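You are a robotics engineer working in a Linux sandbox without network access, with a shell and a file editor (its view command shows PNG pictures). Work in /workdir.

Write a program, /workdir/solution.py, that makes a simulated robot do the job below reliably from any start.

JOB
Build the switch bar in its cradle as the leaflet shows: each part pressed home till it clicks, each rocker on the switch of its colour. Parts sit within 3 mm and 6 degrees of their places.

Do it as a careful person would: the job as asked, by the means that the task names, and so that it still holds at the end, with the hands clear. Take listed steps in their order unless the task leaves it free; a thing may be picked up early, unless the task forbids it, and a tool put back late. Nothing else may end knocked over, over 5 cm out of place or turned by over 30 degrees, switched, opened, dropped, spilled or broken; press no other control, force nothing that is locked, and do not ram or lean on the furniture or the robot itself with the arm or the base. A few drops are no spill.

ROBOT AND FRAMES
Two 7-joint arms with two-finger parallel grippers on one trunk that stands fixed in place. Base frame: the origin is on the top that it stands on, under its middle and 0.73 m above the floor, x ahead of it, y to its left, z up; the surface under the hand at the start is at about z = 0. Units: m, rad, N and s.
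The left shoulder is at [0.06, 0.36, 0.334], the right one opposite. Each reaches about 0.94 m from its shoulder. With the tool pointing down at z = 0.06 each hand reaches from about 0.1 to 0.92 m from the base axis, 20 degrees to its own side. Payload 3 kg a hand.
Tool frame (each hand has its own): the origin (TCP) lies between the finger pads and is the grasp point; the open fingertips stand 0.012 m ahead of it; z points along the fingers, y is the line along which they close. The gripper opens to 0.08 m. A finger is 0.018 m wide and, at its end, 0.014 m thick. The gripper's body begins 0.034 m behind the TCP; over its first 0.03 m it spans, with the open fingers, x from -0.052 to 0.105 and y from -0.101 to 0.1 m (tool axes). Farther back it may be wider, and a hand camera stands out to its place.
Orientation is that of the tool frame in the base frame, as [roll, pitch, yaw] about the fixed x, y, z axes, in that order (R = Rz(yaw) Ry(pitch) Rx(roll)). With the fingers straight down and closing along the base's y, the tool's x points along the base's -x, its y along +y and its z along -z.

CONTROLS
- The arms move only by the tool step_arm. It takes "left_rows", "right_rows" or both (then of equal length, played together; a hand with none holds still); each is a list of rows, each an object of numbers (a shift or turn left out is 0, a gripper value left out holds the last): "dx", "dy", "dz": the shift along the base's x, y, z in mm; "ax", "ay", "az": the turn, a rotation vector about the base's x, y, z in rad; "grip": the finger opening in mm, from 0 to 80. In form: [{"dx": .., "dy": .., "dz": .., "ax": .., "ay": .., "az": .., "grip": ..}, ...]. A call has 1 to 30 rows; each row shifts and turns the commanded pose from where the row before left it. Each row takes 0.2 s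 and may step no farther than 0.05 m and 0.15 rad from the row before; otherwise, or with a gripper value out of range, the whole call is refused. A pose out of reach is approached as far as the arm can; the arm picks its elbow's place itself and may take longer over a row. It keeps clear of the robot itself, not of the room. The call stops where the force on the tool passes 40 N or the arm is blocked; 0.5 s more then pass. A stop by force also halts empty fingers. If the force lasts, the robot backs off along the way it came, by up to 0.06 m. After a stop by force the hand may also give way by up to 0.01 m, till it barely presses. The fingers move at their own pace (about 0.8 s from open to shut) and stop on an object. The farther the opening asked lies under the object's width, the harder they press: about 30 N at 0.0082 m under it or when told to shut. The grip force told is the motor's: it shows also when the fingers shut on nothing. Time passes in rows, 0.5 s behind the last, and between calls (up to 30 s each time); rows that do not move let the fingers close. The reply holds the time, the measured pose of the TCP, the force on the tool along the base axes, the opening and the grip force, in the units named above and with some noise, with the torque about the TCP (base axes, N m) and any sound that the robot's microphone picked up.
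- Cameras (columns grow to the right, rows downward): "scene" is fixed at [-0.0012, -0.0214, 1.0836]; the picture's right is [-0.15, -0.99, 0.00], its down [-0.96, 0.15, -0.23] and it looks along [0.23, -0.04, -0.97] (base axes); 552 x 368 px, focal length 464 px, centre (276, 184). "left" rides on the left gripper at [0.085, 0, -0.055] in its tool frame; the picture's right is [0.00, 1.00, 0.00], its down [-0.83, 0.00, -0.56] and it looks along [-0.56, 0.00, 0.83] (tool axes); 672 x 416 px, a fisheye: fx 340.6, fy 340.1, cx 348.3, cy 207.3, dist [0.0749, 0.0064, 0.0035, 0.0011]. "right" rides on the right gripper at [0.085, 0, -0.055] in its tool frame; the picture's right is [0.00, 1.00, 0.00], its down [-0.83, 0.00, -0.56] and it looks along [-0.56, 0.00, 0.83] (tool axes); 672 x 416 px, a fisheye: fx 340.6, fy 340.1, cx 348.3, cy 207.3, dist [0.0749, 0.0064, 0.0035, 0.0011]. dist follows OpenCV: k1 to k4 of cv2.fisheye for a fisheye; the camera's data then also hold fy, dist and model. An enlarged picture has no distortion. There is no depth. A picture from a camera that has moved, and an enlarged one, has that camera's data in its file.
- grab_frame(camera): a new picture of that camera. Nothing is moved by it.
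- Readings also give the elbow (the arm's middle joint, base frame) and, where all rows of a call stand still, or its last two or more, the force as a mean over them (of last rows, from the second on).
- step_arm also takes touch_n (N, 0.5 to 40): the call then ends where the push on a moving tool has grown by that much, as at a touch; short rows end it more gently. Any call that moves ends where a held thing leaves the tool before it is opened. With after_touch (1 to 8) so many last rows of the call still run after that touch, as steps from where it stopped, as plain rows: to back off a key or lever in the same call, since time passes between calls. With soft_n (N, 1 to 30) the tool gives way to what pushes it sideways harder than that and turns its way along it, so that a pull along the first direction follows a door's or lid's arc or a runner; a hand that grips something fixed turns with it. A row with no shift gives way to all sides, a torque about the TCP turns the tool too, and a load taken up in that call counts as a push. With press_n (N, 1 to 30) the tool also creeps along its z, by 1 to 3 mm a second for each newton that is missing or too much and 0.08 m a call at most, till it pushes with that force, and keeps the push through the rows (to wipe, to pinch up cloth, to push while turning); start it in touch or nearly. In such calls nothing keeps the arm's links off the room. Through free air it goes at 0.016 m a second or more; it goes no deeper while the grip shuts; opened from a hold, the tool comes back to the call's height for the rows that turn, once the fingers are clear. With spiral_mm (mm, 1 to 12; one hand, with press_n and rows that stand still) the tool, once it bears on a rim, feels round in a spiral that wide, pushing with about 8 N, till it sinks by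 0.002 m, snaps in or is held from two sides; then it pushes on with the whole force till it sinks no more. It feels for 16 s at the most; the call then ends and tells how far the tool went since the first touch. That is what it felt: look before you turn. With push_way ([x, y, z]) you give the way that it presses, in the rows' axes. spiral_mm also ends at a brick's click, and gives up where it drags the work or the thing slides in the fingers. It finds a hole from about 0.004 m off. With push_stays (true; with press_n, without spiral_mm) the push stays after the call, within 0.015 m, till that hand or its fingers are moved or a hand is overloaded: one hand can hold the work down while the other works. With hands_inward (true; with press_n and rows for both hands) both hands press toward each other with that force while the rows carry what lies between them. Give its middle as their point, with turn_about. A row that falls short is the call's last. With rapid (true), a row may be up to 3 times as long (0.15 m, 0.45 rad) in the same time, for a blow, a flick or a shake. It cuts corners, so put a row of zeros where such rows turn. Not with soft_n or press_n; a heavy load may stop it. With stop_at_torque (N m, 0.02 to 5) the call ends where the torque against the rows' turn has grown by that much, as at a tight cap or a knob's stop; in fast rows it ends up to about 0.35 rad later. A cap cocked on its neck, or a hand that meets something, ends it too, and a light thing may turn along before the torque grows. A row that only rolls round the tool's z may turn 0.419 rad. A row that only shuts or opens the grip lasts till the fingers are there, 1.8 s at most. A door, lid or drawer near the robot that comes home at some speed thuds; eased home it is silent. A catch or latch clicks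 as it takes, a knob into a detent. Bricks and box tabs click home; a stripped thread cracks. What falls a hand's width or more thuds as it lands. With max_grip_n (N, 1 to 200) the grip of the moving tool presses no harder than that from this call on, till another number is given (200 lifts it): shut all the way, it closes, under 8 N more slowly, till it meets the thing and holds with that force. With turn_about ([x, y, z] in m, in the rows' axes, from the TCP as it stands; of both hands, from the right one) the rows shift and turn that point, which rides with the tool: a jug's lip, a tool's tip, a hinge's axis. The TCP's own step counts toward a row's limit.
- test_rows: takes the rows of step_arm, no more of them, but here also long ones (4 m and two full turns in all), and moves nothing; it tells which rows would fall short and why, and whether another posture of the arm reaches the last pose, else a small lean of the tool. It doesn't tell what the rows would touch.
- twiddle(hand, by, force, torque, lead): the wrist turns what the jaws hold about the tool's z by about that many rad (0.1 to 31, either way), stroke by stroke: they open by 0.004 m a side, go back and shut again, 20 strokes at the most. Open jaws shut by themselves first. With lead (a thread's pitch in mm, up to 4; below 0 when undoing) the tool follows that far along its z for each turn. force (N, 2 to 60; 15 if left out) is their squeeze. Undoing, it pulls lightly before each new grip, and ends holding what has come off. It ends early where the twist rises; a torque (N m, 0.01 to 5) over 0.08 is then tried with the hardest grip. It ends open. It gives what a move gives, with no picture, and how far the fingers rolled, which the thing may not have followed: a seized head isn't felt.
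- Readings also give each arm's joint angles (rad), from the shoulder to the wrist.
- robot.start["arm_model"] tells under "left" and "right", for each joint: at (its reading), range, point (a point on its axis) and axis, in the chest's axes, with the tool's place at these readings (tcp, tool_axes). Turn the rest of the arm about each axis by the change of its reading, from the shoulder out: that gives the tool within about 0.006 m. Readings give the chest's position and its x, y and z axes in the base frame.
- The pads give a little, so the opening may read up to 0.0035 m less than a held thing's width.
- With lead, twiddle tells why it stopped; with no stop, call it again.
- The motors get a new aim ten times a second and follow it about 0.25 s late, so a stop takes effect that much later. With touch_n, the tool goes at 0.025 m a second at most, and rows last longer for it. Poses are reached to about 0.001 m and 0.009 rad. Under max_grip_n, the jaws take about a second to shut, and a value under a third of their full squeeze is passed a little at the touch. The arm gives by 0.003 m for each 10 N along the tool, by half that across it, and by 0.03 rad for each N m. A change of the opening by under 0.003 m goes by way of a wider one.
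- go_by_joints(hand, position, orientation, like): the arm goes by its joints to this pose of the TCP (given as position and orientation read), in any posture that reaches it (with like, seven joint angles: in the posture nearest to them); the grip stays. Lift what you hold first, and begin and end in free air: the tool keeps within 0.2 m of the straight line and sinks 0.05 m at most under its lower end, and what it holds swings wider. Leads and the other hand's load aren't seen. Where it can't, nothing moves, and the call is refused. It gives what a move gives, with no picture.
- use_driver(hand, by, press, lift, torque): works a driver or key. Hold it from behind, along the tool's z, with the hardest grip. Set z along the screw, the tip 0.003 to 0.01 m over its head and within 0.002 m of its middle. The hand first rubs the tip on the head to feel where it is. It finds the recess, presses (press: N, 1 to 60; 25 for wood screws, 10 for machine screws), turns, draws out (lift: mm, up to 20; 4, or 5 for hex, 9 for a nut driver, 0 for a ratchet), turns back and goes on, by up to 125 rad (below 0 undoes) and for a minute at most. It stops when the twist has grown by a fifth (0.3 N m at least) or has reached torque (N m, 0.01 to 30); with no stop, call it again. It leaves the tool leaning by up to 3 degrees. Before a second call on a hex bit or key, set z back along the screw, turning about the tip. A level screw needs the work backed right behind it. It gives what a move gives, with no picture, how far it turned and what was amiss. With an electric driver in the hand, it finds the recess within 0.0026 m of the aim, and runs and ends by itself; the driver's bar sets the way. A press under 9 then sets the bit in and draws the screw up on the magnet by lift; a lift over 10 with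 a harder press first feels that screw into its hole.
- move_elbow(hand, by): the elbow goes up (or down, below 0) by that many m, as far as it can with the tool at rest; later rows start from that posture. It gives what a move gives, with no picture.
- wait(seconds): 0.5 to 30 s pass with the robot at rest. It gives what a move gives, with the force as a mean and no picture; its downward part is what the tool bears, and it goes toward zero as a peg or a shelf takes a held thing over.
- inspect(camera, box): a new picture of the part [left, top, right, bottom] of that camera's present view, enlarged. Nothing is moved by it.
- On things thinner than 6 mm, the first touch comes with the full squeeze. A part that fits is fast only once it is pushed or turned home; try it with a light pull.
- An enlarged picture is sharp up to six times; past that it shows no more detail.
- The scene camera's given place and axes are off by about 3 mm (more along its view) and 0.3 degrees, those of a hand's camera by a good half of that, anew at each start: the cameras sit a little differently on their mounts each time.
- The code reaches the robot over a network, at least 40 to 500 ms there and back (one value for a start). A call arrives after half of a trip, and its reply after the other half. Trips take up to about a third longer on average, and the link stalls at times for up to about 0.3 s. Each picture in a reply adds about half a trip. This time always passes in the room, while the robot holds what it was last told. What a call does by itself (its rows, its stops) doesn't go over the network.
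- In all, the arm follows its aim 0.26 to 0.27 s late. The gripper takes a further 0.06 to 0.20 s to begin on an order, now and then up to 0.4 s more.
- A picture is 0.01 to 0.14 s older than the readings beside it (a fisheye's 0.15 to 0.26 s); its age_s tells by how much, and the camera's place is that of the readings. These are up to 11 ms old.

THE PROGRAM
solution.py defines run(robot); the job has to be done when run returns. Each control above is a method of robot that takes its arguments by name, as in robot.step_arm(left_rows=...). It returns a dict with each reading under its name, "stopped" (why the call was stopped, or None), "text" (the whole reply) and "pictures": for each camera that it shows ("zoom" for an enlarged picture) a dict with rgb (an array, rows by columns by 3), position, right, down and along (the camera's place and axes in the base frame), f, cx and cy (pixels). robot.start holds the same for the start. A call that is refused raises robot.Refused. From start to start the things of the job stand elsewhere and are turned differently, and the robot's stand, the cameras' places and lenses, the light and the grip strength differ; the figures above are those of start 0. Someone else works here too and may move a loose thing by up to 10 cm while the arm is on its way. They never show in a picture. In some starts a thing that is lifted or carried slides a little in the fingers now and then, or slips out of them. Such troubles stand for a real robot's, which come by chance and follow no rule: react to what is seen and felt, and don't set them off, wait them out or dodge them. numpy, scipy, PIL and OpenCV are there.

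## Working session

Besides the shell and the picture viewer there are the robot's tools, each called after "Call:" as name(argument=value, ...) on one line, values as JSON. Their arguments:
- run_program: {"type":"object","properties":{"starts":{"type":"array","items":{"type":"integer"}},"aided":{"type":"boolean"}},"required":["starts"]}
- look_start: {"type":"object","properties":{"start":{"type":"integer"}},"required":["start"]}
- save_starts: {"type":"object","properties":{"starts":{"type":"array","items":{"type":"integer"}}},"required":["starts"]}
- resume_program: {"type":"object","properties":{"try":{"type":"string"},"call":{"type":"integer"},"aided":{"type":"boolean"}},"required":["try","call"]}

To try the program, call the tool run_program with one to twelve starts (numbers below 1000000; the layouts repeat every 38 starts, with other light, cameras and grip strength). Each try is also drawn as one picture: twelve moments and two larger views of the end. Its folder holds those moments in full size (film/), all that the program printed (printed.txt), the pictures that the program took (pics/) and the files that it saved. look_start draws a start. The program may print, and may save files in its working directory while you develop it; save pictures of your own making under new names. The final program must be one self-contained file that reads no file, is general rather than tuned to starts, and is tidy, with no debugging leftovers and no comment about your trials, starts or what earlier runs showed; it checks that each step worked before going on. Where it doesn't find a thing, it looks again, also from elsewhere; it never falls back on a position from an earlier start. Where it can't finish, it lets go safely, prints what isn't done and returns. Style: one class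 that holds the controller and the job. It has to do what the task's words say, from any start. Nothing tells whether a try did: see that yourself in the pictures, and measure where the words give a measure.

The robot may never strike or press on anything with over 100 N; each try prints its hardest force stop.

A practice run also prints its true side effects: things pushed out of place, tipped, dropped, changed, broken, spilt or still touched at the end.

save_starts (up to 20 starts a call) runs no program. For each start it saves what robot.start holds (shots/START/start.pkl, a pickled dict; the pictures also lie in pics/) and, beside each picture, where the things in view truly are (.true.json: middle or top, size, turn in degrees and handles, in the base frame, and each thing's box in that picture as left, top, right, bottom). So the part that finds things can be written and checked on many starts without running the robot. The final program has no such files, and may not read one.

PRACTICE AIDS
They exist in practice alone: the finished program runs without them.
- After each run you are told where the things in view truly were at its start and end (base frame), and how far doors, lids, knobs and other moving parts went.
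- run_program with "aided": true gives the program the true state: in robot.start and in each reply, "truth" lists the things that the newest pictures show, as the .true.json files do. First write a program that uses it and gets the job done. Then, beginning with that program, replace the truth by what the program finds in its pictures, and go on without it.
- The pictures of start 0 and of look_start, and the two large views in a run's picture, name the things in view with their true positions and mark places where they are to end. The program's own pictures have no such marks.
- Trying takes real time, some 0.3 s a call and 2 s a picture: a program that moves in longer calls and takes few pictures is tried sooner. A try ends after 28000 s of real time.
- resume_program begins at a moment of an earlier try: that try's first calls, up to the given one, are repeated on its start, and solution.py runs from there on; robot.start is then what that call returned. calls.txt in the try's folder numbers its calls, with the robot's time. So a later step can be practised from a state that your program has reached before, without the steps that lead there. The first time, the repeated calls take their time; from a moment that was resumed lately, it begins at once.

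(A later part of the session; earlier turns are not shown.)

```bash
cd /workdir; ls -R runs/004_start0; cat runs/004_start0/calls.txt; head -c 5000 runs/004_start0/printed.txt
```

```text
runs/004_start0:
calls.txt
film
film.png
pics
printed.txt
solution.py

runs/004_start0/film:
00_0s.png
01_0s.png
02_0s.png
03_5s.png
04_5s.png
05_5s.png
06_5s.png
07_5s.png
08_5s.png
09_10s.png
10_10s.png
11_10s.png

runs/004_start0/pics:
000_left.json
000_left.png
000_right.json
000_right.png
000_scene.json
000_scene.png
003_right.json
003_right.png
004_zoom.json
004_zoom.png
005_zoom.json
005_zoom.png
007_zoom.json
007_zoom.png
008_zoom.json
008_zoom.png
009_zoom.json
009_zoom.png
010_zoom.json
010_zoom.png
012_zoom.json
012_zoom.png
013_zoom.json
013_zoom.png
014_zoom.json
014_zoom.png
015_zoom.json
015_zoom.png
1 2.5 s step_arm
2 4.4 s step_arm
3 4.5 s grab_frame
4 4.8 s inspect
5 5.1 s inspect
6 5.4 s inspect
7 5.7 s inspect
8 6.0 s inspect
9 6.2 s inspect
10 9.0 s step_arm
11 9.2 s inspect
12 9.5 s inspect
13 9.8 s inspect
14 10.0 s inspect
time_s: 2.5
left_position: [0.4482, 0.4493, 0.3499]
left_orientation: [3.142, 0.0, -3.142]
left_wrist_force: [-0.2, 0.5, -0.8]
left_wrist_torque: [-0.01, 0.0, -0.01]
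left_width: 0.0797
left_finger_force: 0.1
left_joint angles: [-0.042, -0.48, -0.168, 2.501, -0.086, 1.115, -0.154]
left_elbow: [-0.0152, 0.3703, 0.6524]
right_position: [0.5049, -0.1966, 0.3042]
right_orientation: [3.141, 0.0, 3.142]
right_wrist_force: [0.5, 0.4, 0.1]
right_wrist_torque: [-0.01, 0.0, 0.02]
right_width: 0.0801
right_finger_force: 0.0
right_joint angles: [0.243, -0.188, 0.106, 2.358, 0.024, 0.972, 0.333]
right_elbow: [0.0789, -0.3462, 0.6619]
left joints allow a turn about the tool's z of: [4.363, -3.142]
chest position: [-0.0002, 0.0, 0.3341]
chest axes: [[1.0, 0.0001, 0.0], [-0.0001, 1.0, 0.0], [0.0, 0.0, 1.0]] []
time_s: 4.4
left_position: [0.4485, 0.4489, 0.3498]
left_orientation: [3.142, 0.0, -3.142]
left_wrist_force: [-0.8, 0.4, -0.3]
left_wrist_torque: [-0.01, 0.0, 0.01]
left_width: 0.0797
left_finger_force: 0.1
left_joint angles: [-0.042, -0.478, -0.168, 2.501, -0.086, 1.115, -0.152]
left_elbow: [-0.0152, 0.3703, 0.6524]
right_position: [0.4196, -0.06, 0.3614]
right_orientation: [-3.138, 0.252, -3.138]
right_wrist_force: [0.2, -1.1, 0.1]
right_wrist_torque: [-0.03, 0.0, -0.04]
right_width: 0.0801
right_finger_force: 0.1
right_joint angles: [0.356, -0.384, 0.365, 2.429, -0.04, 0.881, 0.728]
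right_elbow: [0.0066, -0.3492, 0.6563]
right joints allow a turn about the tool's z of: [1.92, -4.712]
chest position: [-0.0002, 0.0, 0.3341]
chest axes: [[1.0, 0.0, 0.0], [0.0, 1.0, 0.0], [0.0, 0.0, 1.0]] []
taken ['stopped', 'text', 'taken', 'truth', 'pictures']
1.66 times; it has an f, cx and cy of its own {'position': array([ 0.3228, -0.0608,  0.3935]), 'right': array([-0.0047,  1.    , -0.0027]), 'down': array([0.6615, 0.0051, 0.7499]), 'along': array([ 0.7499,  0.0017, -0.6615]), 'f': 565.0, 'cx': 354.8, 'cy': 540.1, 'age_s': 0.194, 'rgb': (672, 672, 3)}
3.56 times; it has an f, cx and cy of its own {'position': array([ 0.3228, -0.0608,  0.3935]), 'right': array([-0.0046,  1.    , -0.0028]), 'down': array([0.6616, 0.0051, 0.7498]), 'along': array([ 0.7498,  0.0017, -0.6616]), 'f': 1211.1, 'cx': 701.6, 'cy': 551.4, 'age_s': 0.194, 'rgb': (672, 672, 3)}
3.63 times; it has an f, cx and cy of its own {'position': array([ 0.3228, -0.0608,  0.3935]), 'right': array([-0.0046,  1.    , -0.0028]), 'down': array([0.6616, 0.0051, 0.7499]), 'along': array([ 0.7499,  0.0017, -0.6616]), 'f': 1237.0, 'cx': 30.8, 'cy': 553.1, 'age_s': 0.217, 'rgb': (672, 672, 3)}
3.27 times; it has an f, cx and cy of its own {'position': array([ 0.3228, -0.0608,  0.3935]), 'right': array([-0.0046,  1.    , -0.0028]), 'down': array([0.6615, 0.0051, 0.7499]), 'along': array([ 0.7499,  0.0017, -0.6616]), 'f': 1114.2, 'cx': 699.7, 'cy': 914.7, 'age_s': 0.196, 'rgb': (672, 672, 3)}
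3.36 times; it has an f, cx and cy of its own {'position': array([ 0.3228, -0.0608,  0.3935]), 'right': array([-0.0046,  1.    , -0.0028]), 'down': array([0.6615, 0.0051, 0.7499]), 'along': array([ 0.7499,  0.0017, -0.6615]), 'f': 1143.0, 'cx': 30.5, 'cy': 923.6, 'age_s': 0.21, 'rgb': (672, 672, 3)}
1.67 times; it has an f, cx and cy of its own {'position': array([ 0.3228, -0.0608,  0.3935]), 'right': array([-0.0046,  1.    , -0.0028]), 'down': array([0.6615, 0.0051, 0.7499]), 'along': array([ 0.7499,  0.0017, -0.6615]), 'f': 567.8, 'cx': 354.8, 'cy': 140.4, 'age_s': 0.199, 'rgb': (672, 672, 3)}
time_s: 9.0
left_position: [0.4488, 0.4487, 0.3499]
left_orientation: [3.142, 0.0, -3.142]
left_wrist_force: [-0.1, 0.2, -0.1]
left_wrist_torque: [0.01, -0.01, -0.01]
left_width: 0.0797
left_finger_force: 0.0
left_joint angles: [-0.042, -0.478, -0.168, 2.501, -0.086, 1.115, -0.152]
left_elbow: [-0.0152, 0.3703, 0.6524]
right_position: [0.3501, -0.3503, 0.3493]
right_orientation: [3.136, -0.004, 3.14]
right_wrist_force: [0.0, 0.1, 0.1]
right_wrist_torque: [0.0, 0.0, -0.01]
right_width: 0.0801
right_finger_force: 0.0
right_joint angles: [0.183, -0.873, -0.133, 2.761, -0.101, 1.253, 0.133]
right_elbow: [-0.1249, -0.4037, 0.5972]
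right joints allow a turn about the tool's z of: [2.618, -4.712]
chest position: [-0.0002, 0.0, 0.3341]
chest axes: [[1.0, -0.0001, 0.0], [0.0001, 1.0, 0.0], [0.0, 0.0, 1.0]] []
2.76 times; it has an f, cx and cy of its own {'position': array([-0.0012, -0.0214,  1.0836]), 'right': array([-0.1528, -0.9883,  0.    ]), 'down': array([-0.9617,  0.1487, -0.2303]), 'along': array([ 0.2276, -0.0352, -0.9731]), 'f': 1281.5, 'cx': 347.8, 'cy': 507.8, 'age_s': 0.06, 'rgb': (368, 552, 3)}
2.76 times; it has an f, cx and cy of its own {'position': array([-0.0012, -0.0214,  1.0836]), 'right': array([-0.1528, -0.9883,  0.    ]), 'down': array([-0.9617,  0.1487, -0.2303]), 'along': array([ 0.2276, -0.0352, -0.9731]), 'f': 1281.5, 'cx': 347.8, 'cy': 319.2, 'age_s': 0.053, 'rgb': (368, 552, 3)}
5.52 times; it has an f, cx and cy of its own {'position': array([-0.0012, -0.0214,  1.0836]), 'right
```

View /workdir/runs/004_start0/film.png

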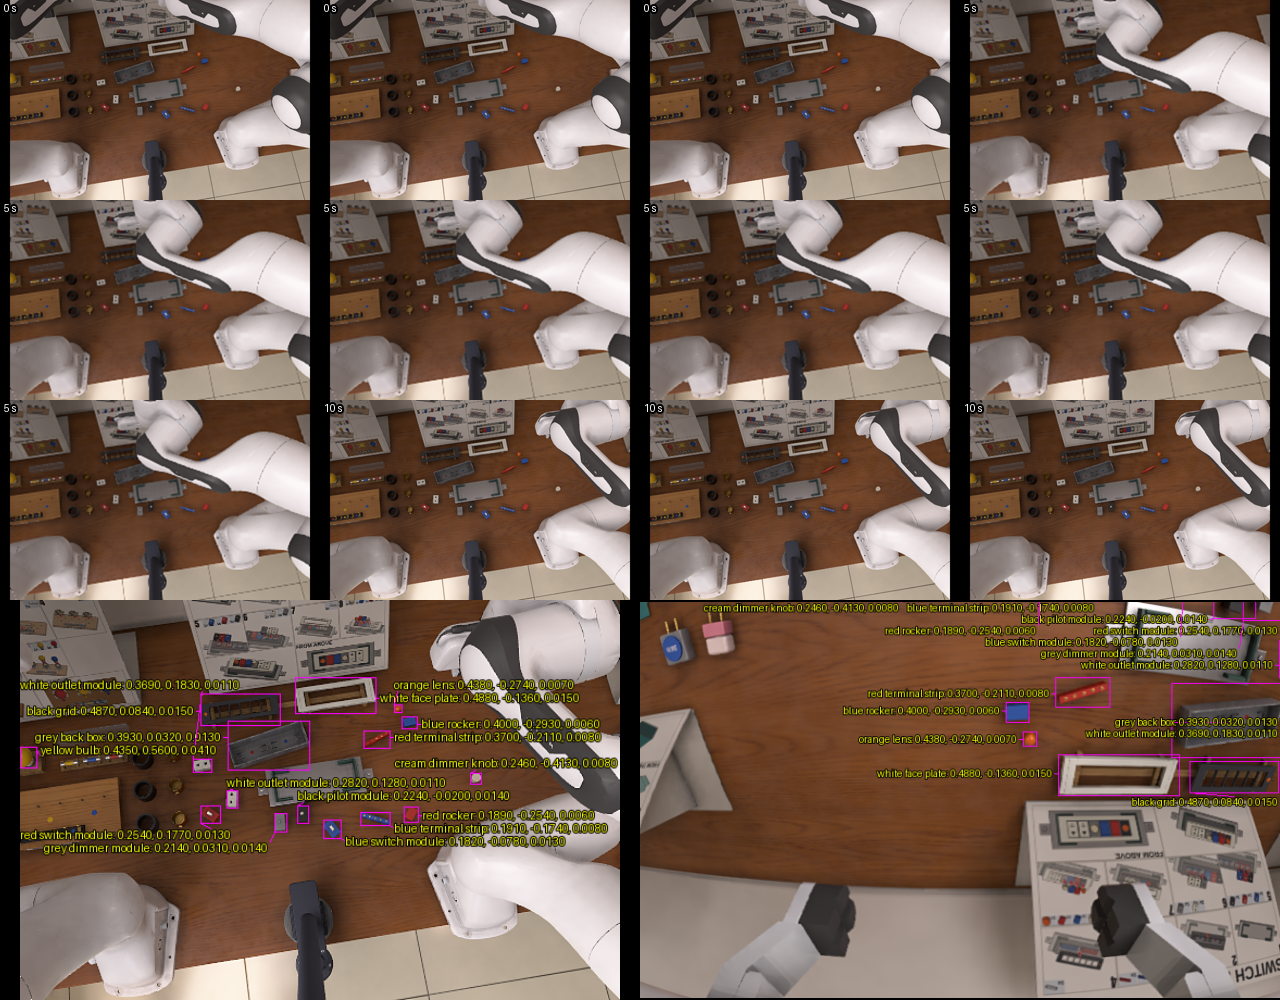

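```bash
cd /workdir; python3 -c "
from PIL import Image
P='runs/004_start0/pics/'
im=Image.new('RGB',(672*3,672*2))
for i,n in enumerate(['004','005','007','008','009','010']):
    im.paste(Image.open(P+n+'_zoom.png').rotate(180),((i%3)*672,(i//3)*672))
im.save('v/a.png')"
```

```text
(no output)
```

View /workdir/v/a.png

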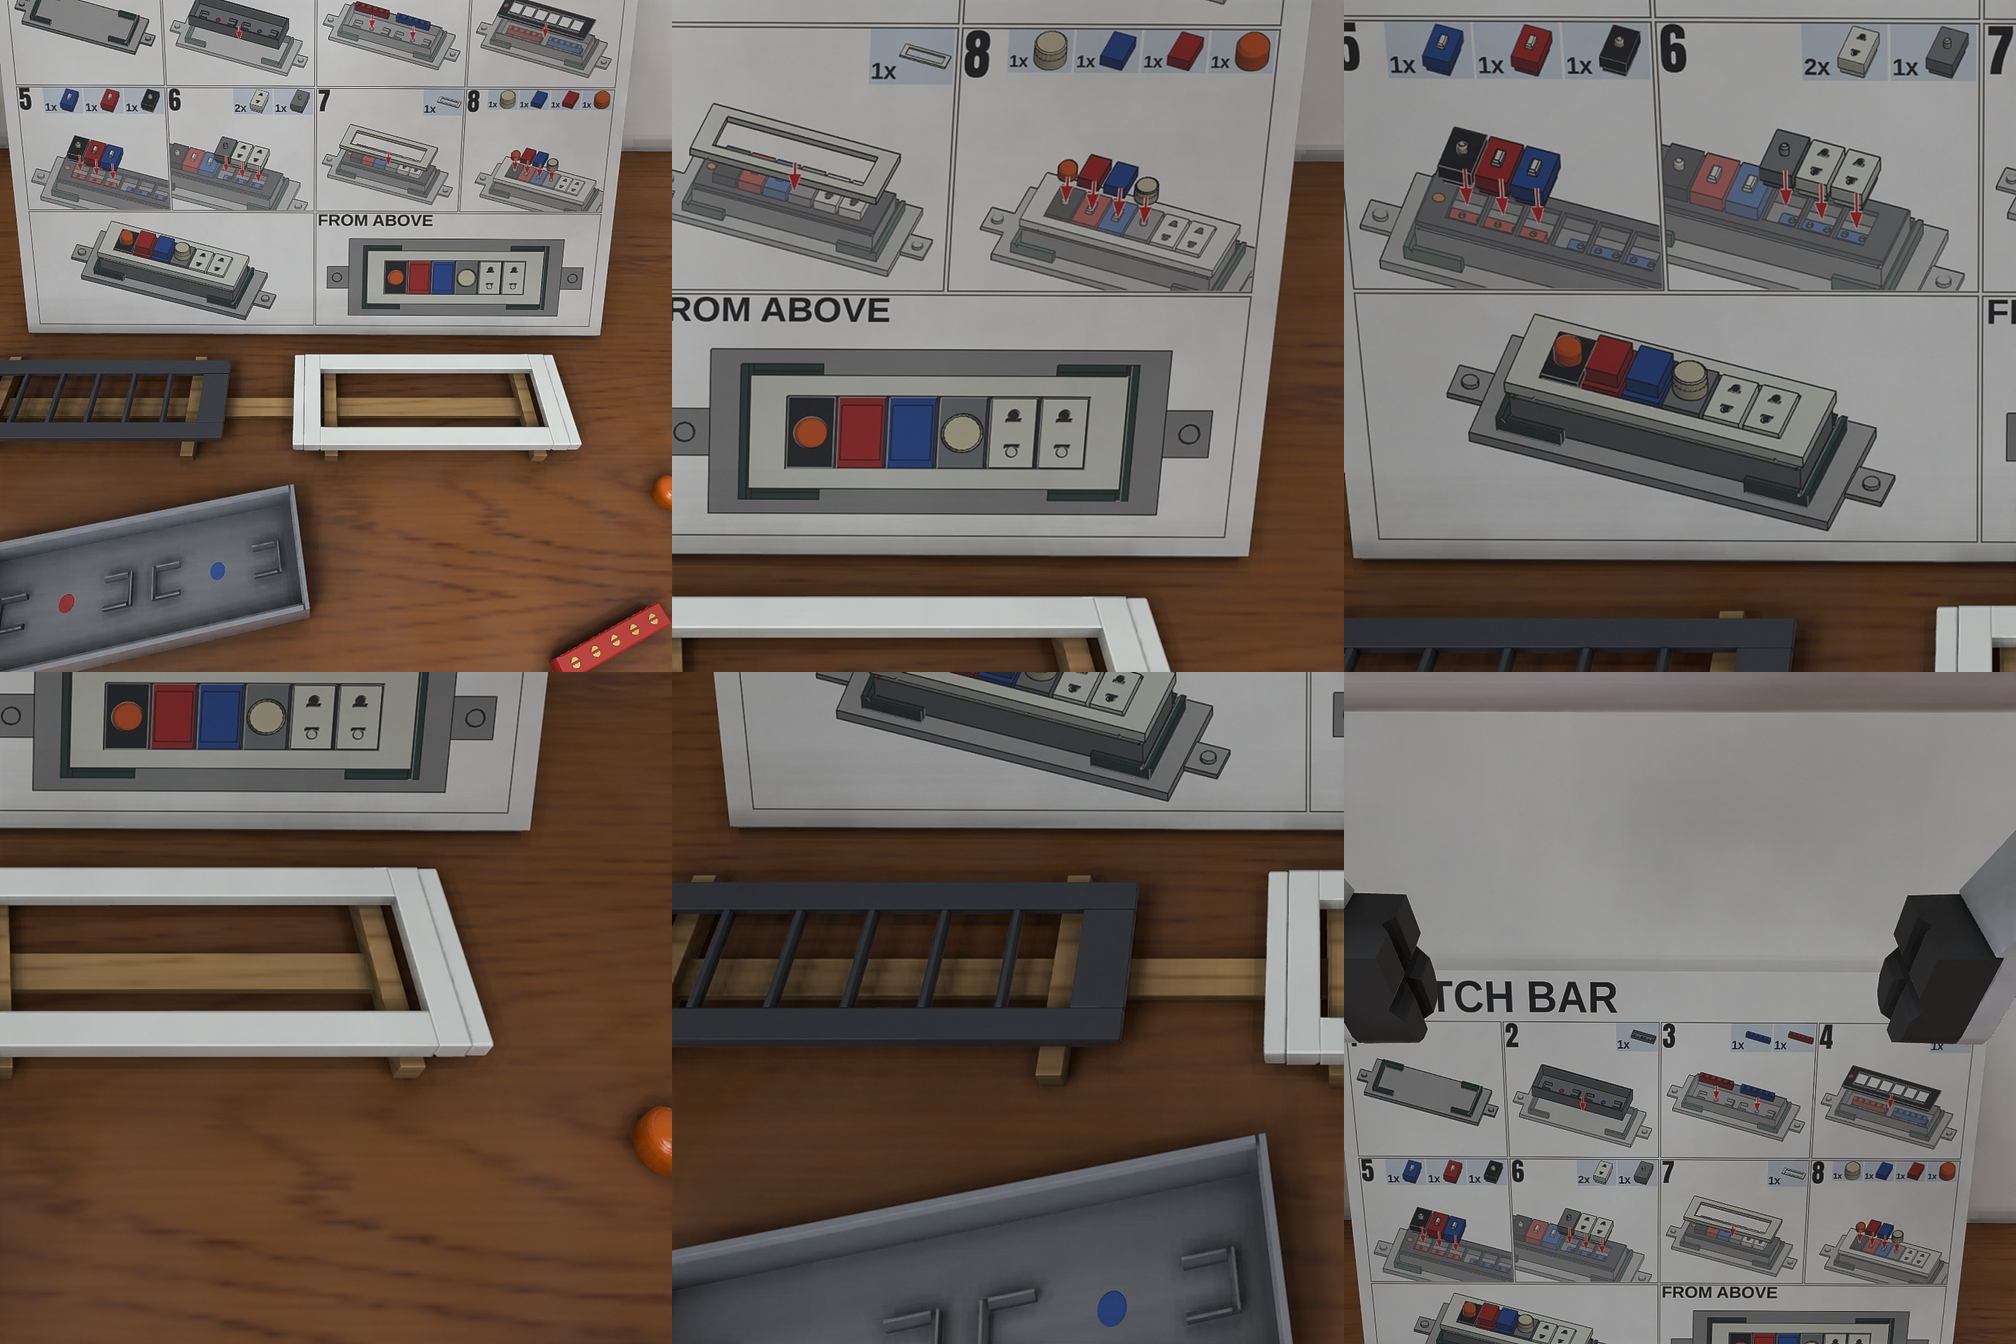

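```bash
cd /workdir; cat > plotlay.py <<'E'
import json,cv2,numpy as np,pickle
im=np.full((900,1400,3),255,np.uint8)
def P(x,y): return (int(700-y*1200),int(800-x*1200))
col={'box':(90,90,90),'strip':(0,160,0),'module':(255,0,0),'rocker':(0,0,255),'lens':(0,140,255),'knob':(200,0,200),'grid':(0,0,0),'plate':(180,180,0)}
for s in range(38):
    T={}
    for c in ('scene','left','right'):
        for a in json.load(open(f'shots/{s}/pics/000_{c}.true.json'))['things']:
            T[a['name'],tuple(a['centre'])]=a
    for a in T.values():
        k=[c for n,c in col.items() if a['name'].endswith(n)]
        k=k[0] if k else (200,200,200)
        y=np.radians(a['yaw']);R=np.array([[np.cos(y),-np.sin(y)],[np.sin(y),np.cos(y)]])
        pts=[P(*(a['centre'][:2]+R@(np.array(a['size'][:2])/2*u))) for u in ([1,1],[1,-1],[-1,-1],[-1,1])]
        cv2.polylines(im,[np.array(pts)],True,k,1)
    b=[a for a in T.values() if 'back box' in a['name']][0]; g=[a for a in T.values() if 'grid' in a['name']][0]
    l=[a for a in T.values() if 'switch bar leaf' in a['name']]
    print(s,b['centre'],b['yaw'],g['centre'],g['yaw'],l[0]['centre'] if l else None, len([a for a in T.values() if any(a['name'].endswith(n) for n in col)]))
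for y in (.36,-.36): cv2.circle(im,P(.06,y),int(.08*1200),(0,0,0),2)
cv2.circle(im,P(0,0),20,(0,0,0),2)
for x in np.arange(0,.7,.1): cv2.putText(im,f'{x:.1f}',P(x,.56),0,.5,(0,0,0))
for y in np.arange(-.5,.6,.1): cv2.putText(im,f'{y:.1f}',P(-.06,y),0,.5,(0,0,0))
cv2.imwrite('v/lay.png',im)
# leaflet "from above" panel rectified from any camera
E
python3 plotlay.py
python3 -c "
from PIL import Image
im=Image.new('RGB',(336*6,208*7))
for i in range(40):
    im.paste(Image.open(f'shots/{i}/pics/000_right.png').rotate(180).resize((336,208),Image.LANCZOS),((i%6)*336,(i//6)*208))
im.save('v/a.png')"
```

```text
0 [0.393, 0.032, 0.013] -80.0 [0.487, 0.084, 0.015] -90.0 [0.636, -0.06, 0.133] 15
1 [0.403, -0.006, 0.013] -93.0 [0.49, 0.1, 0.015] -90.0 [0.645, -0.023, 0.133] 15
2 [0.39, -0.039, 0.013] 101.0 [0.482, 0.113, 0.015] -90.0 [0.647, 0.013, 0.133] 15
3 [0.386, -0.082, 0.013] 94.0 [0.489, 0.016, 0.015] -92.0 [0.64, -0.091, 0.133] 15
4 [0.394, -0.08, 0.013] 95.0 [0.49, 0.1, 0.015] -90.0 [0.636, -0.01, 0.133] 15
5 [0.405, -0.052, 0.013] 98.0 [0.492, 0.085, 0.015] -90.0 [0.641, -0.008, 0.133] 14
6 [0.386, -0.064, 0.013] -90.0 [0.486, 0.062, 0.015] -89.0 [0.65, -0.07, 0.133] 15
7 [0.163, -0.06, 0.013] -174.0 [0.49, 0.1, 0.015] -90.0 [0.643, -0.026, 0.133] 15
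8 [0.398, 0.001, 0.013] -92.0 [0.491, 0.091, 0.015] -92.0 [0.639, 0.001, 0.133] 15
9 [0.401, -0.187, 0.013] -89.0 [0.49, 0.0, 0.015] -90.0 [0.644, -0.089, 0.133] 15
10 [0.385, 0.048, 0.013] -90.0 [0.485, 0.075, 0.015] -89.0 [0.642, -0.013, 0.133] 14
11 [0.322, 0.163, 0.013] -71.0 [0.44, 0.1, 0.015] -90.0 [0.593, 0.014, 0.133] 14
12 [0.397, -0.076, 0.013] 98.0 [0.49, 0.05, 0.015] -90.0 [0.638, -0.037, 0.133] 14
13 [0.397, 0.053, 0.013] -87.0 [0.492, 0.161, 0.015] -90.0 [0.645, -0.061, 0.133] 15
14 [0.398, -0.108, 0.013] -82.0 [0.49, 0.0, 0.015] -90.0 [0.635, -0.101, 0.133] 15
15 [0.395, 0.023, 0.013] -84.0 [0.484, 0.077, 0.015] -89.0 None 15
16 [0.345, -0.069, 0.013] -96.0 [0.44, 0.05, 0.015] -90.0 [0.589, -0.068, 0.133] 15
17 [0.399, -0.149, 0.013] -91.0 [0.485, -0.023, 0.015] -92.0 [0.645, -0.096, 0.133] 15
18 [0.178, 0.039, 0.013] -85.0 [0.482, -0.07, 0.015] -90.0 [0.644, -0.207, 0.133] 15
19 [0.397, -0.13, 0.013] -101.0 [0.499, -0.039, 0.015] -92.0 [0.647, -0.096, 0.133] 14
20 [0.395, 0.073, 0.013] -96.0 [0.481, 0.164, 0.015] -89.0 [0.636, 0.09, 0.133] 14
21 [0.389, -0.063, 0.013] -94.0 [0.484, 0.036, 0.015] -89.0 None 15
22 [0.164, -0.138, 0.013] 94.0 [0.49, 0.1, 0.015] -90.0 [0.639, 0.008, 0.133] 15
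23 [0.413, -0.016, 0.013] -90.0 [0.49, 0.1, 0.015] -90.0 [0.636, -0.01, 0.133] 14
24 [0.158, -0.108, 0.013] -110.0 [0.487, 0.115, 0.015] -90.0 [0.639, 0.106, 0.133] 15
25 [0.386, -0.026, 0.013] -89.0 [0.49, 0.1, 0.015] -90.0 [0.645, 0.03, 0.133] 14
26 [0.397, 0.048, 0.013] -99.0 [0.493, 0.135, 0.015] -89.0 [0.646, 0.055, 0.133] 15
27 [0.336, -0.03, 0.013] -95.0 [0.44, 0.15, 0.015] -90.0 [0.596, 0.035, 0.133] 14
28 [0.394, -0.025, 0.013] 94.0 [0.481, 0.039, 0.015] -91.0 [0.64, -0.053, 0.133] 13
29 [0.136, -0.117, 0.013] 95.0 [0.49, 0.031, 0.015] -89.0 [0.647, -0.123, 0.133] 15
30 [0.392, -0.104, 0.013] -94.0 [0.488, 0.021, 0.015] -91.0 [0.636, -0.11, 0.133] 15
31 [0.4, -0.11, 0.013] -90.0 [0.49, 0.0, 0.015] -90.0 [0.644, -0.093, 0.133] 15
32 [0.401, -0.052, 0.013] -88.0 [0.49, 0.1, 0.015] -90.0 [0.636, -0.01, 0.133] 12
33 [0.102, -0.179, 0.013] 161.0 [0.485, 0.037, 0.015] -92.0 [0.642, -0.035, 0.133] 15
34 [0.402, -0.015, 0.013] -91.0 [0.49, 0.1, 0.015] -90.0 [0.636, -0.021, 0.133] 15
35 [0.39, -0.099, 0.013] -100.0 [0.483, 0.077, 0.015] -90.0 [0.636, -0.01, 0.133] 15
36 [0.35, 0.13, 0.013] 92.0 [0.44, 0.2, 0.015] -90.0 [0.594, -0.018, 0.133] 15
37 [0.397, -0.02, 0.013] -96.0 [0.49, 0.065, 0.015] -92.0 None 15
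```

View /workdir/v/lay.png

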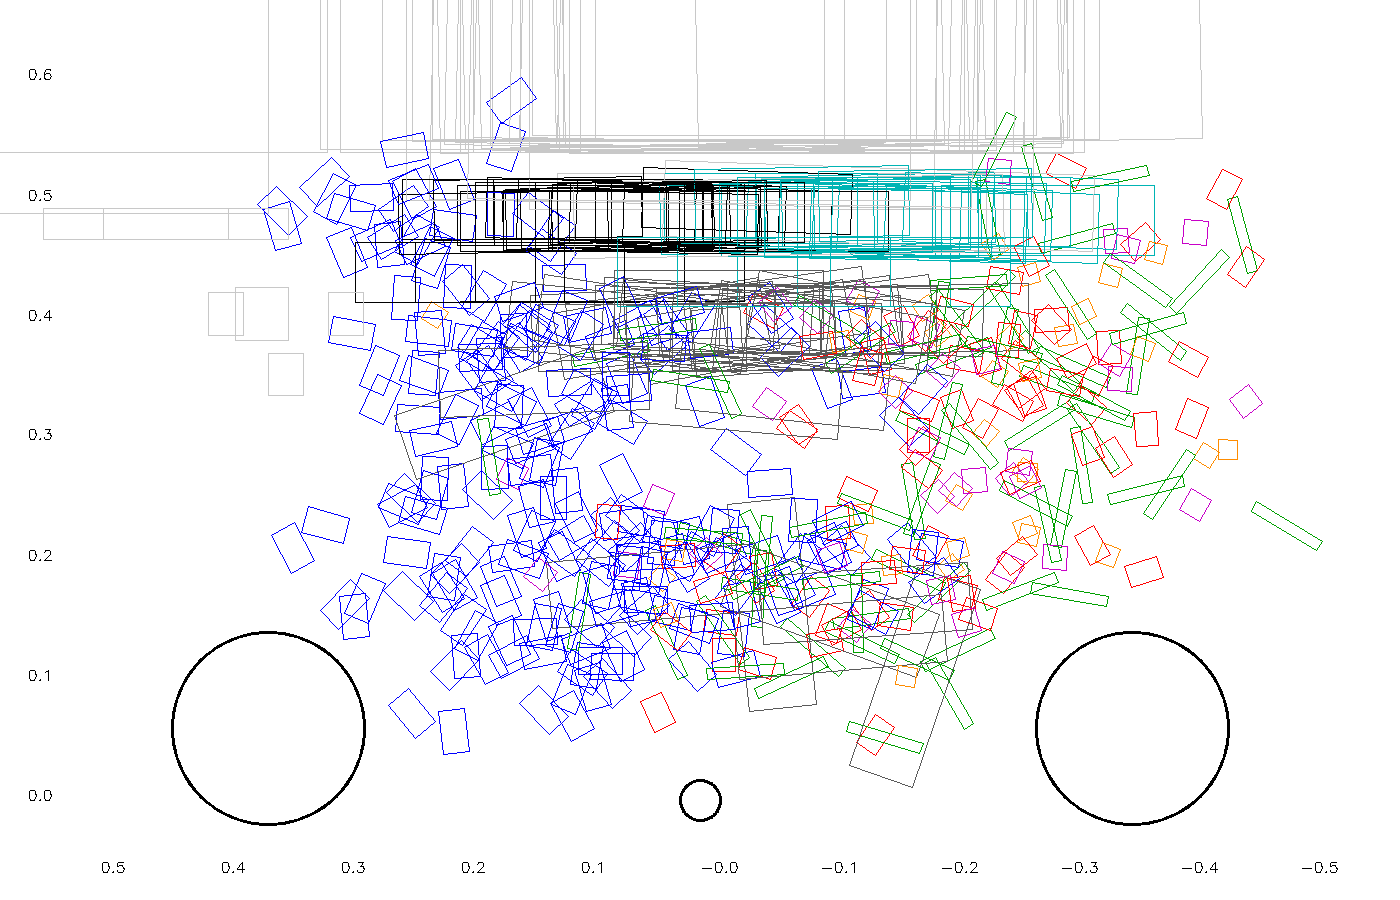

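View /workdir/v/a.png

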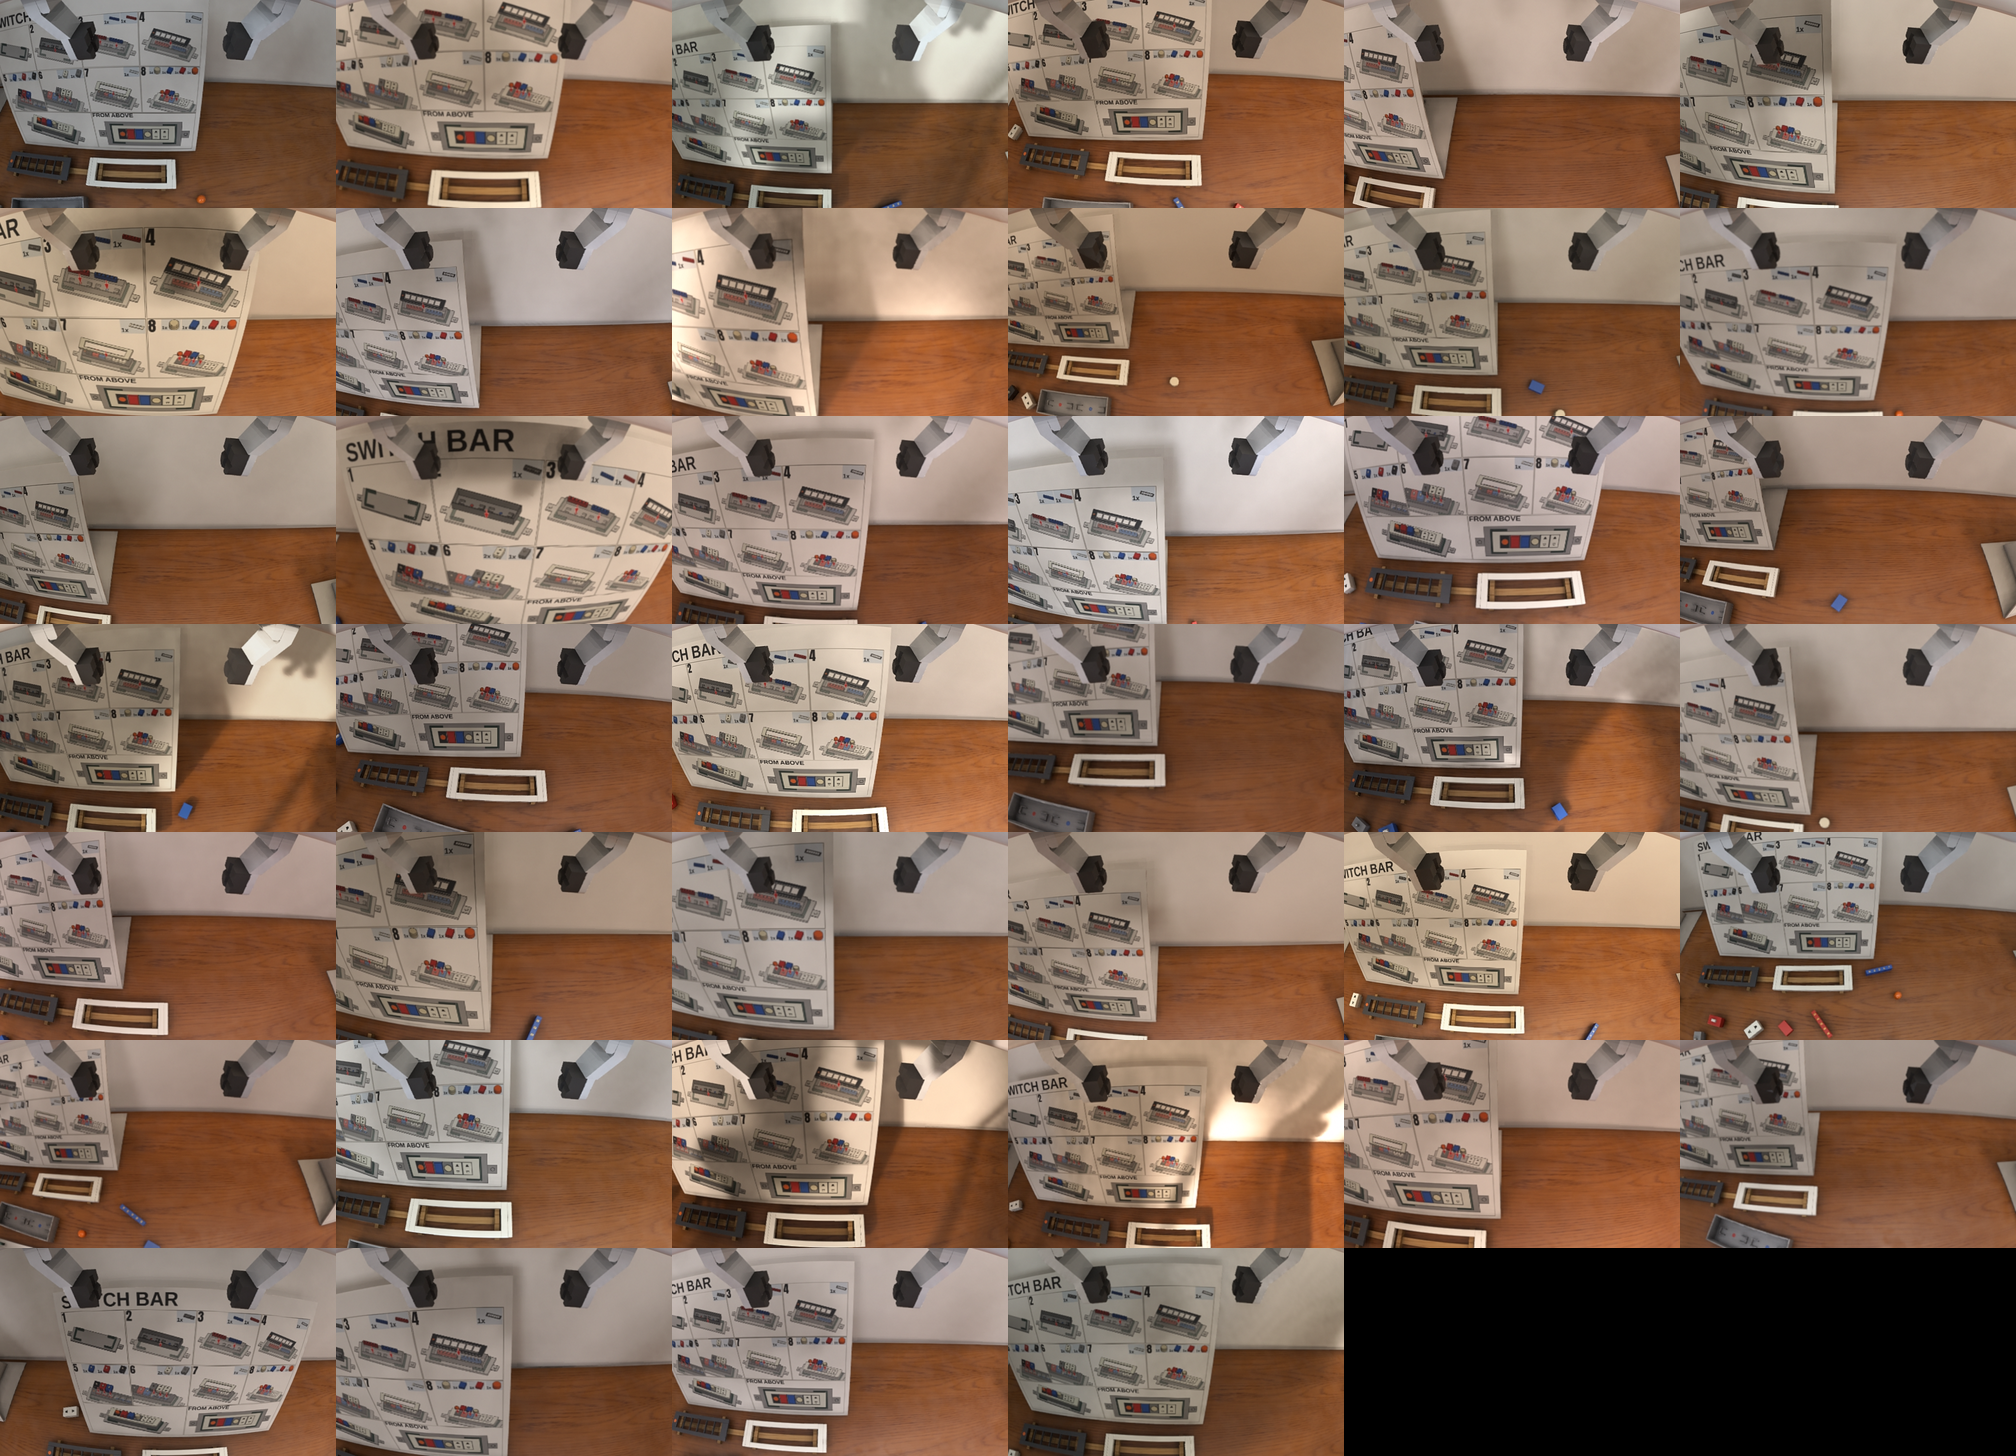

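```bash
cd /workdir; cat > lib.py <<'E'
import numpy as np, time, cv2, pickle
from scipy.spatial.transform import Rotation as Ro
def Rz(a): return Ro.from_euler('z',a).as_matrix()
def Ry(a): return Ro.from_euler('y',a).as_matrix()
def Rx(a): return Ro.from_euler('x',a).as_matrix()
DOWN=np.diag([-1.,1,-1])
def proj(c,P):
    P=np.atleast_2d(P)-c['position']; A=np.array([c['right'],c['down'],c['along']]); Q=P@A.T
    if c.get('model')=='fisheye':
        r=np.hypot(Q[:,0],Q[:,1]); th=np.arctan2(r,Q[:,2]); k=c['dist']
        d=th*(1+k[0]*th**2+k[1]*th**4+k[2]*th**6+k[3]*th**8)/np.maximum(r,1e-9)
        return np.c_[c['f']*Q[:,0]*d+c['cx'],c['fy']*Q[:,1]*d+c['cy']]
    return np.c_[c['f']*Q[:,0]/Q[:,2]+c['cx'],c['f']*Q[:,1]/Q[:,2]+c['cy']]
class C:
    def __init__(s,r):
        s.r=r; s.last=r.start; s.mount={}; s.n=0
        s.cmd={h:s.pose(h) for h in('left','right')}
    def pose(s,h): return np.array(s.last[h+'_position']),Ro.from_euler('xyz',s.last[h+'_orientation']).as_matrix()
    def brief(s,h,tag=''):
        r=s.last; known=('left_','right_','chest','time_s','left joints','right joints')
        extra=[l for l in r['text'].split('\n') if not l.startswith(known)]
        print(tag,r['time_s'],h,r[h+'_position'],r[h+'_orientation'],'F',r[h+'_wrist_force'],'T',r[h+'_wrist_torque'],'w',r[h+'_width'],r[h+'_finger_force'],'stop',r['stopped'],extra)
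    def rows(s,h,rows,tag='',**k):
        s.last=s.r.step_arm(**{h+'_rows':rows},**k); s.brief(h,tag); return s.last
    def go(s,h,p,R,grip=None,step=35,tag='',**k):
        p0,R0=s.pose(h); d=(np.array(p)-p0)*1000; w=Ro.from_matrix(R@R0.T).as_rotvec()
        n=int(max(1,np.ceil(np.linalg.norm(d)/step),np.ceil(np.linalg.norm(w)/0.12)))
        row=dict(dx=d[0]/n,dy=d[1]/n,dz=d[2]/n,ax=w[0]/n,ay=w[1]/n,az=w[2]/n)
        if grip is not None: row['grip']=grip
        rows=[row]*n+[{}]
        while rows:
            s.rows(h,rows[:30],tag,**k); rows=rows[30:]
        return s.last
    def cam(s,h):
        p,R=s.pose(h); c=dict(s.r.start['pictures'][h]); c.pop('rgb')
        c['position']=p+R@[.085,0,-.055]; c['right']=R@[0,1,0]; c['down']=R@[-.827,0,-.562]; c['along']=R@[-.562,0,.827]
        return c
    def zoom(s,h,P,rad,name=None):
        c=s.cam(h); u=proj(c,P)[0]; r=max(56,rad/np.linalg.norm(P-c['position'])*c['f'])
        b=[max(0,u[0]-r),max(0,u[1]-r),min(672,u[0]+r),min(416,u[1]+r)]
        rep=s.r.inspect(camera=h,box=[int(round(x)) for x in b]); z=rep['pictures']['zoom']
        if name:
            cv2.imwrite(name+'.png',z['rgb'][:,:,::-1]); pickle.dump(dict({k:v for k,v in z.items() if k!='rgb'},tool=s.pose(h),truth=rep.get('truth')),open(name+'.pkl','wb'))
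        return z
    def truth(s):
        t=s.r.grab_frame(camera='scene')['truth']
        return t
E
cat > solution.py <<'E'
import sys; sys.path.insert(0,'/workdir')
from lib import *
def run(robot):
    c=C(robot)
    print(robot.start['truth'])
    c.go('left',[0.40,0.45,0.30],DOWN)
    h='right'
    c.go(h,[0.42,-0.06,0.36],Ry(-0.25)@DOWN)
    c.zoom(h,np.array([0.69,0.04,0.205]),0.1,'leafA'); c.zoom(h,np.array([0.69,-0.15,0.205]),0.1,'leafB')
    items=dict(box=([.393,.032,.013],.1),cradle=([.29,-.05,.005],.13),strip=([.37,-.211,.008],.04),rocker=([.4,-.293,.006],.025),lens=([.438,-.274,.007],.02),knob=([.246,-.413,.008],.02),
      sw=([.182,-.078,.013],.03),pilot=([.224,-.02,.014],.03),dim=([.214,.031,.014],.03),out=([.282,.128,.011],.03))
    for k,(P,r) in items.items():
        P=np.array(P); H=0.09 if r<.05 else .16
        for j,yaw in enumerate((0,1.2) if k!='knob' else (0,-1.2)):
            R=Rz(yaw)@DOWN
            c.go(h,P+[0,0,H]+Rz(yaw)@[-(H-.07)*.68,0,0],R,tag=k)
            c.zoom(h,P,r,f'{k}{j}')
    for k,P in dict(grid=[.487,.084,.015],plate=[.488,-.136,.015]).items():
        P=np.array(P); H=.14
        c.go(h,P+[-.05,0,H],DOWN,tag=k); c.zoom(h,P,.1,k+'0')
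        c.zoom(h,P+[0,.06,0],.04,k+'1')
E
```

```text
(no output)
```

Call:
run_program(starts=[0], aided=true)

```text
start 0: the program crashed; ended at 44 s after 30 calls; force stops 0; side effects: none; picture: runs/005_start0/film.png
truly, at the start (base frame, m): grey back box middle [0.393, 0.032, 0.013], turned -80.0 degrees; red terminal strip middle [0.37, -0.211, 0.008], turned -70.0 degrees; blue terminal strip middle [0.191, -0.174, 0.008], turned 65.0 degrees; black grid middle [0.487, 0.084, 0.015], turned -90.0 degrees; black pilot module middle [0.224, -0.02, 0.014], turned 85.0 degrees; red switch module middle [0.254, 0.177, 0.013], turned 136.0 degrees; blue switch module middle [0.182, -0.078, 0.013], turned 119.0 degrees; grey dimmer module middle [0.214, 0.031, 0.014], turned 85.0 degrees; white outlet module middle [0.282, 0.128, 0.011], turned -100.0 degrees; white outlet module middle [0.369, 0.183, 0.011], turned -178.0 degrees; white face plate middle [0.488, -0.136, 0.015], turned -90.0 degrees; orange lens middle [0.438, -0.274, 0.007], turned 105.0 degrees; red rocker middle [0.189, -0.254, 0.006], turned 51.0 degrees; blue rocker middle [0.4, -0.293, 0.006], turned 4.0 degrees; cream dimmer knob middle [0.246, -0.413, 0.008], turned 60.0 degrees; switch bar leaflet middle [0.636, -0.06, 0.133], turned -90.0 degrees
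truly, at the end (base frame, m): grey back box middle [0.393, 0.032, 0.013], turned -80.0 degrees; red terminal strip middle [0.37, -0.211, 0.008], turned -70.0 degrees; blue terminal strip middle [0.191, -0.174, 0.008], turned 65.0 degrees; black grid middle [0.487, 0.084, 0.015], turned -90.0 degrees; black pilot module middle [0.224, -0.02, 0.014], turned 85.0 degrees; red switch module middle [0.254, 0.177, 0.013], turned 136.0 degrees; blue switch module middle [0.182, -0.078, 0.013], turned 119.0 degrees; grey dimmer module middle [0.214, 0.031, 0.014], turned 85.0 degrees; white outlet module middle [0.282, 0.128, 0.011], turned -100.0 degrees; white outlet module middle [0.369, 0.183, 0.011], turned -178.0 degrees; white face plate middle [0.488, -0.136, 0.015], turned -90.0 degrees; orange lens middle [0.438, -0.274, 0.007], turned 105.0 degrees; red rocker middle [0.189, -0.254, 0.006], turned 51.0 degrees; blue rocker middle [0.4, -0.293, 0.006], turned 4.0 degrees; cream dimmer knob middle [0.246, -0.413, 0.008], turned 60.0 degrees; yellow bulb middle [0.435, 0.56, 0.041], turned -90.0 degrees
 w 0.0801 0.1 stop None []
cradle 17.5 right [0.2685, -0.1072, 0.1648] [-3.14, 0.0, -1.944] F [0.7, 0.7, 0.6] T [0.0, 0.03, 0.0] w 0.0801 0.1 stop None []
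strip 20.8 right [0.3572, -0.2107, 0.097] [3.14, -0.004, -3.14] F [-0.2, 0.2, 0.3] T [-0.02, 0.0, -0.01] w 0.0801 0.1 stop None []
strip 24.1 right [0.3647, -0.2237, 0.0994] [3.141, 0.009, -1.941] F [0.0, 0.1, -0.1] T [0.0, 0.02, 0.0] w 0.0801 0.0 stop None []
rocker 27.5 right [0.3855, -0.2917, 0.0938] [-3.136, 0.002, -3.138] F [-0.6, 0.8, -0.7] T [-0.03, -0.03, -0.01] w 0.0801 0.1 stop None []
rocker 30.7 right [0.3955, -0.3072, 0.0968] [3.14, -0.003, -1.942] F [0.4, -0.9, 0.1] T [0.0, 0.01, -0.02] w 0.0801 0.1 stop None []
lens 34.0 right [0.425, -0.2735, 0.0984] [-3.138, -0.007, 3.14] F [-0.6, 0.4, -0.1] T [-0.03, 0.01, 0.01] w 0.0801 0.0 stop None []
lens 37.4 right [0.4323, -0.2877, 0.0967] [-3.141, 0.002, -1.945] F [-0.6, -0.9, 0.8] T [-0.01, 0.04, -0.03] w 0.0801 0.1 stop None []
knob 40.8 right [0.3187, -0.3589, 0.0967] [3.136, 0.007, -2.634] F [-0.3, -0.1, -1.0] T [0.0, 0.01, -0.02] w 0.0801 0.0 stop None ['right hand out of reach, approached as far as the arm can: row 6 (row 6: joint 4 at its end (1 is at the shoulder); short by 0.006 m and 0.035 rad)']
knob 42.1 right [0.3164, -0.3607, 0.0968] [3.135, 0.003, -2.682] F [0.1, -1.0, 0.7] T [-0.04, 0.01, 0.02] w 0.0801 0.1 stop None ["right hand out of reach, approached as far as the arm can: row 1 (row 1: the arm would meet the robot's body; short by 0.004 m and 0.07 rad)"]
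sw 43.4 right [0.3165, -0.3607, 0.0968] [3.135, 0.003, -2.682] F [-1.0, 0.6, 0.3] T [0.0, 0.0, -0.01] w 0.0801 0.0 stop None ['right hand out of reach, approached as far as the arm can: row 1 (row 1: joint 4 at its end (1 is at the shoulder); short by 0.032 m and 0.052 rad)']
Traceback (most recent call last):
  File "solution.py", line 17, in run
    c.zoom(h,P,r,f'{k}{j}')
    ~~~~~~^^^^^^^^^^^^^^^^^
  File "/workdir/lib.py", line 41, in zoom
    rep=s.r.inspect(camera=h,box=[int(round(x)) for x in b]); z=rep['pictures']['zoom']
Refused: 698 is not a number from 0 to 672
```

```bash
cd /workdir; ls runs/005_start0; head -c 1500 runs/005_start0/printed.txt; cat > sheet.py <<'E'
import sys
from PIL import Image,ImageDraw
def sheet(files,out,cols=3,size=672,rot=0):
    rows=(len(files)+cols-1)//cols
    ims=[Image.open(f).convert('RGB') for f in files]
    hh=max(int(size*i.height/i.width) for i in ims)
    im=Image.new('RGB',(size*cols,hh*rows))
    for i,(f,a) in enumerate(zip(files,ims)):
        a=a.rotate(rot).resize((size,int(size*a.height/a.width)),Image.LANCZOS); ImageDraw.Draw(a).text((3,3),f.split('/')[-1],fill=(255,255,0))
        im.paste(a,((i%cols)*size,(i//cols)*hh))
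    im.save(out)
if __name__=='__main__':
    sheet(sys.argv[4:],'v/a.png',int(sys.argv[1]),int(sys.argv[2]),int(sys.argv[3]))
E
cd /workdir; D=runs/005_start0; python3 sheet.py 3 672 180 $D/leafA.png $D/leafB.png $D/box0.png $D/box1.png $D/cradle0.png $D/cradle1.png
```

```text
box0.pkl
box0.png
box1.pkl
box1.png
calls.txt
cradle0.pkl
cradle0.png
cradle1.pkl
cradle1.png
film
film.png
knob0.pkl
knob0.png
knob1.pkl
knob1.png
leafA.pkl
leafA.png
leafB.pkl
leafB.png
lens0.pkl
lens0.png
lens1.pkl
lens1.png
pics
printed.txt
rocker0.pkl
rocker0.png
rocker1.pkl
rocker1.png
solution.py
strip0.pkl
strip0.png
strip1.pkl
strip1.png
[{'name': 'grey back box', 'centre': [0.393, 0.032, 0.013], 'size': [0.174, 0.056, 0.026], 'yaw': -80.0, 'tilt': 0, 'foot_top_z': [0.0, 0.026]}, {'name': 'red terminal strip', 'centre': [0.37, -0.211, 0.008], 'size': [0.064, 0.009, 0.015], 'yaw': -70.0, 'tilt': 0, 'foot_top_z': [0.0, 0.015]}, {'name': 'blue terminal strip', 'centre': [0.191, -0.174, 0.008], 'size': [0.064, 0.009, 0.015], 'yaw': 65.0, 'tilt': 0, 'foot_top_z': [0.0, 0.015]}, {'name': 'black grid', 'centre': [0.487, 0.084, 0.015], 'size': [0.174, 0.05, 0.009], 'yaw': -90.0, 'tilt': 0, 'foot_top_z': [0.01, 0.019]}, {'name': 'black pilot module', 'centre': [0.224, -0.02, 0.014], 'size': [0.022, 0.036, 0.027], 'yaw': 85.0, 'tilt': 0, 'foot_top_z': [0.0, 0.028]}, {'name': 'red switch module', 'centre': [0.254, 0.177, 0.013], 'size': [0.022, 0.036, 0.026], 'yaw': 136.0, 'tilt': 0, 'foot_top_z': [0.0, 0.026]}, {'name': 'blue switch module', 'centre': [0.182, -0.078, 0.013], 'size': [0.022, 0.036, 0.026], 'yaw': 119.0, 'tilt': 0, 'foot_top_z': [0.0, 0.026]}, {'name': 'grey dimmer module', 'centre': [0.214, 0.031, 0.014], 'size': [0.022, 0.036, 0.028], 'yaw': 85.0, 'tilt': 0, 'foot_top_z': [0.0, 0.029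]}, {'name': 'white outlet module', 'centre': [0.282, 0.128, 0.011], 'size': [0.022, 0.036, 0.021], 'yaw': -100.0, 'tilt': 0, 'foot_top_z': [0.0, 0.021]}, {'name': 'white outlet module', 'centre': [0.369, 0.183, 0.011], 'size': [0.022, 0.036, 0.021], 'yaw': -178.0, 'tilt': 0, 'foot_top_z': [0.0, 0.021]}, {'name': 'white fac
```

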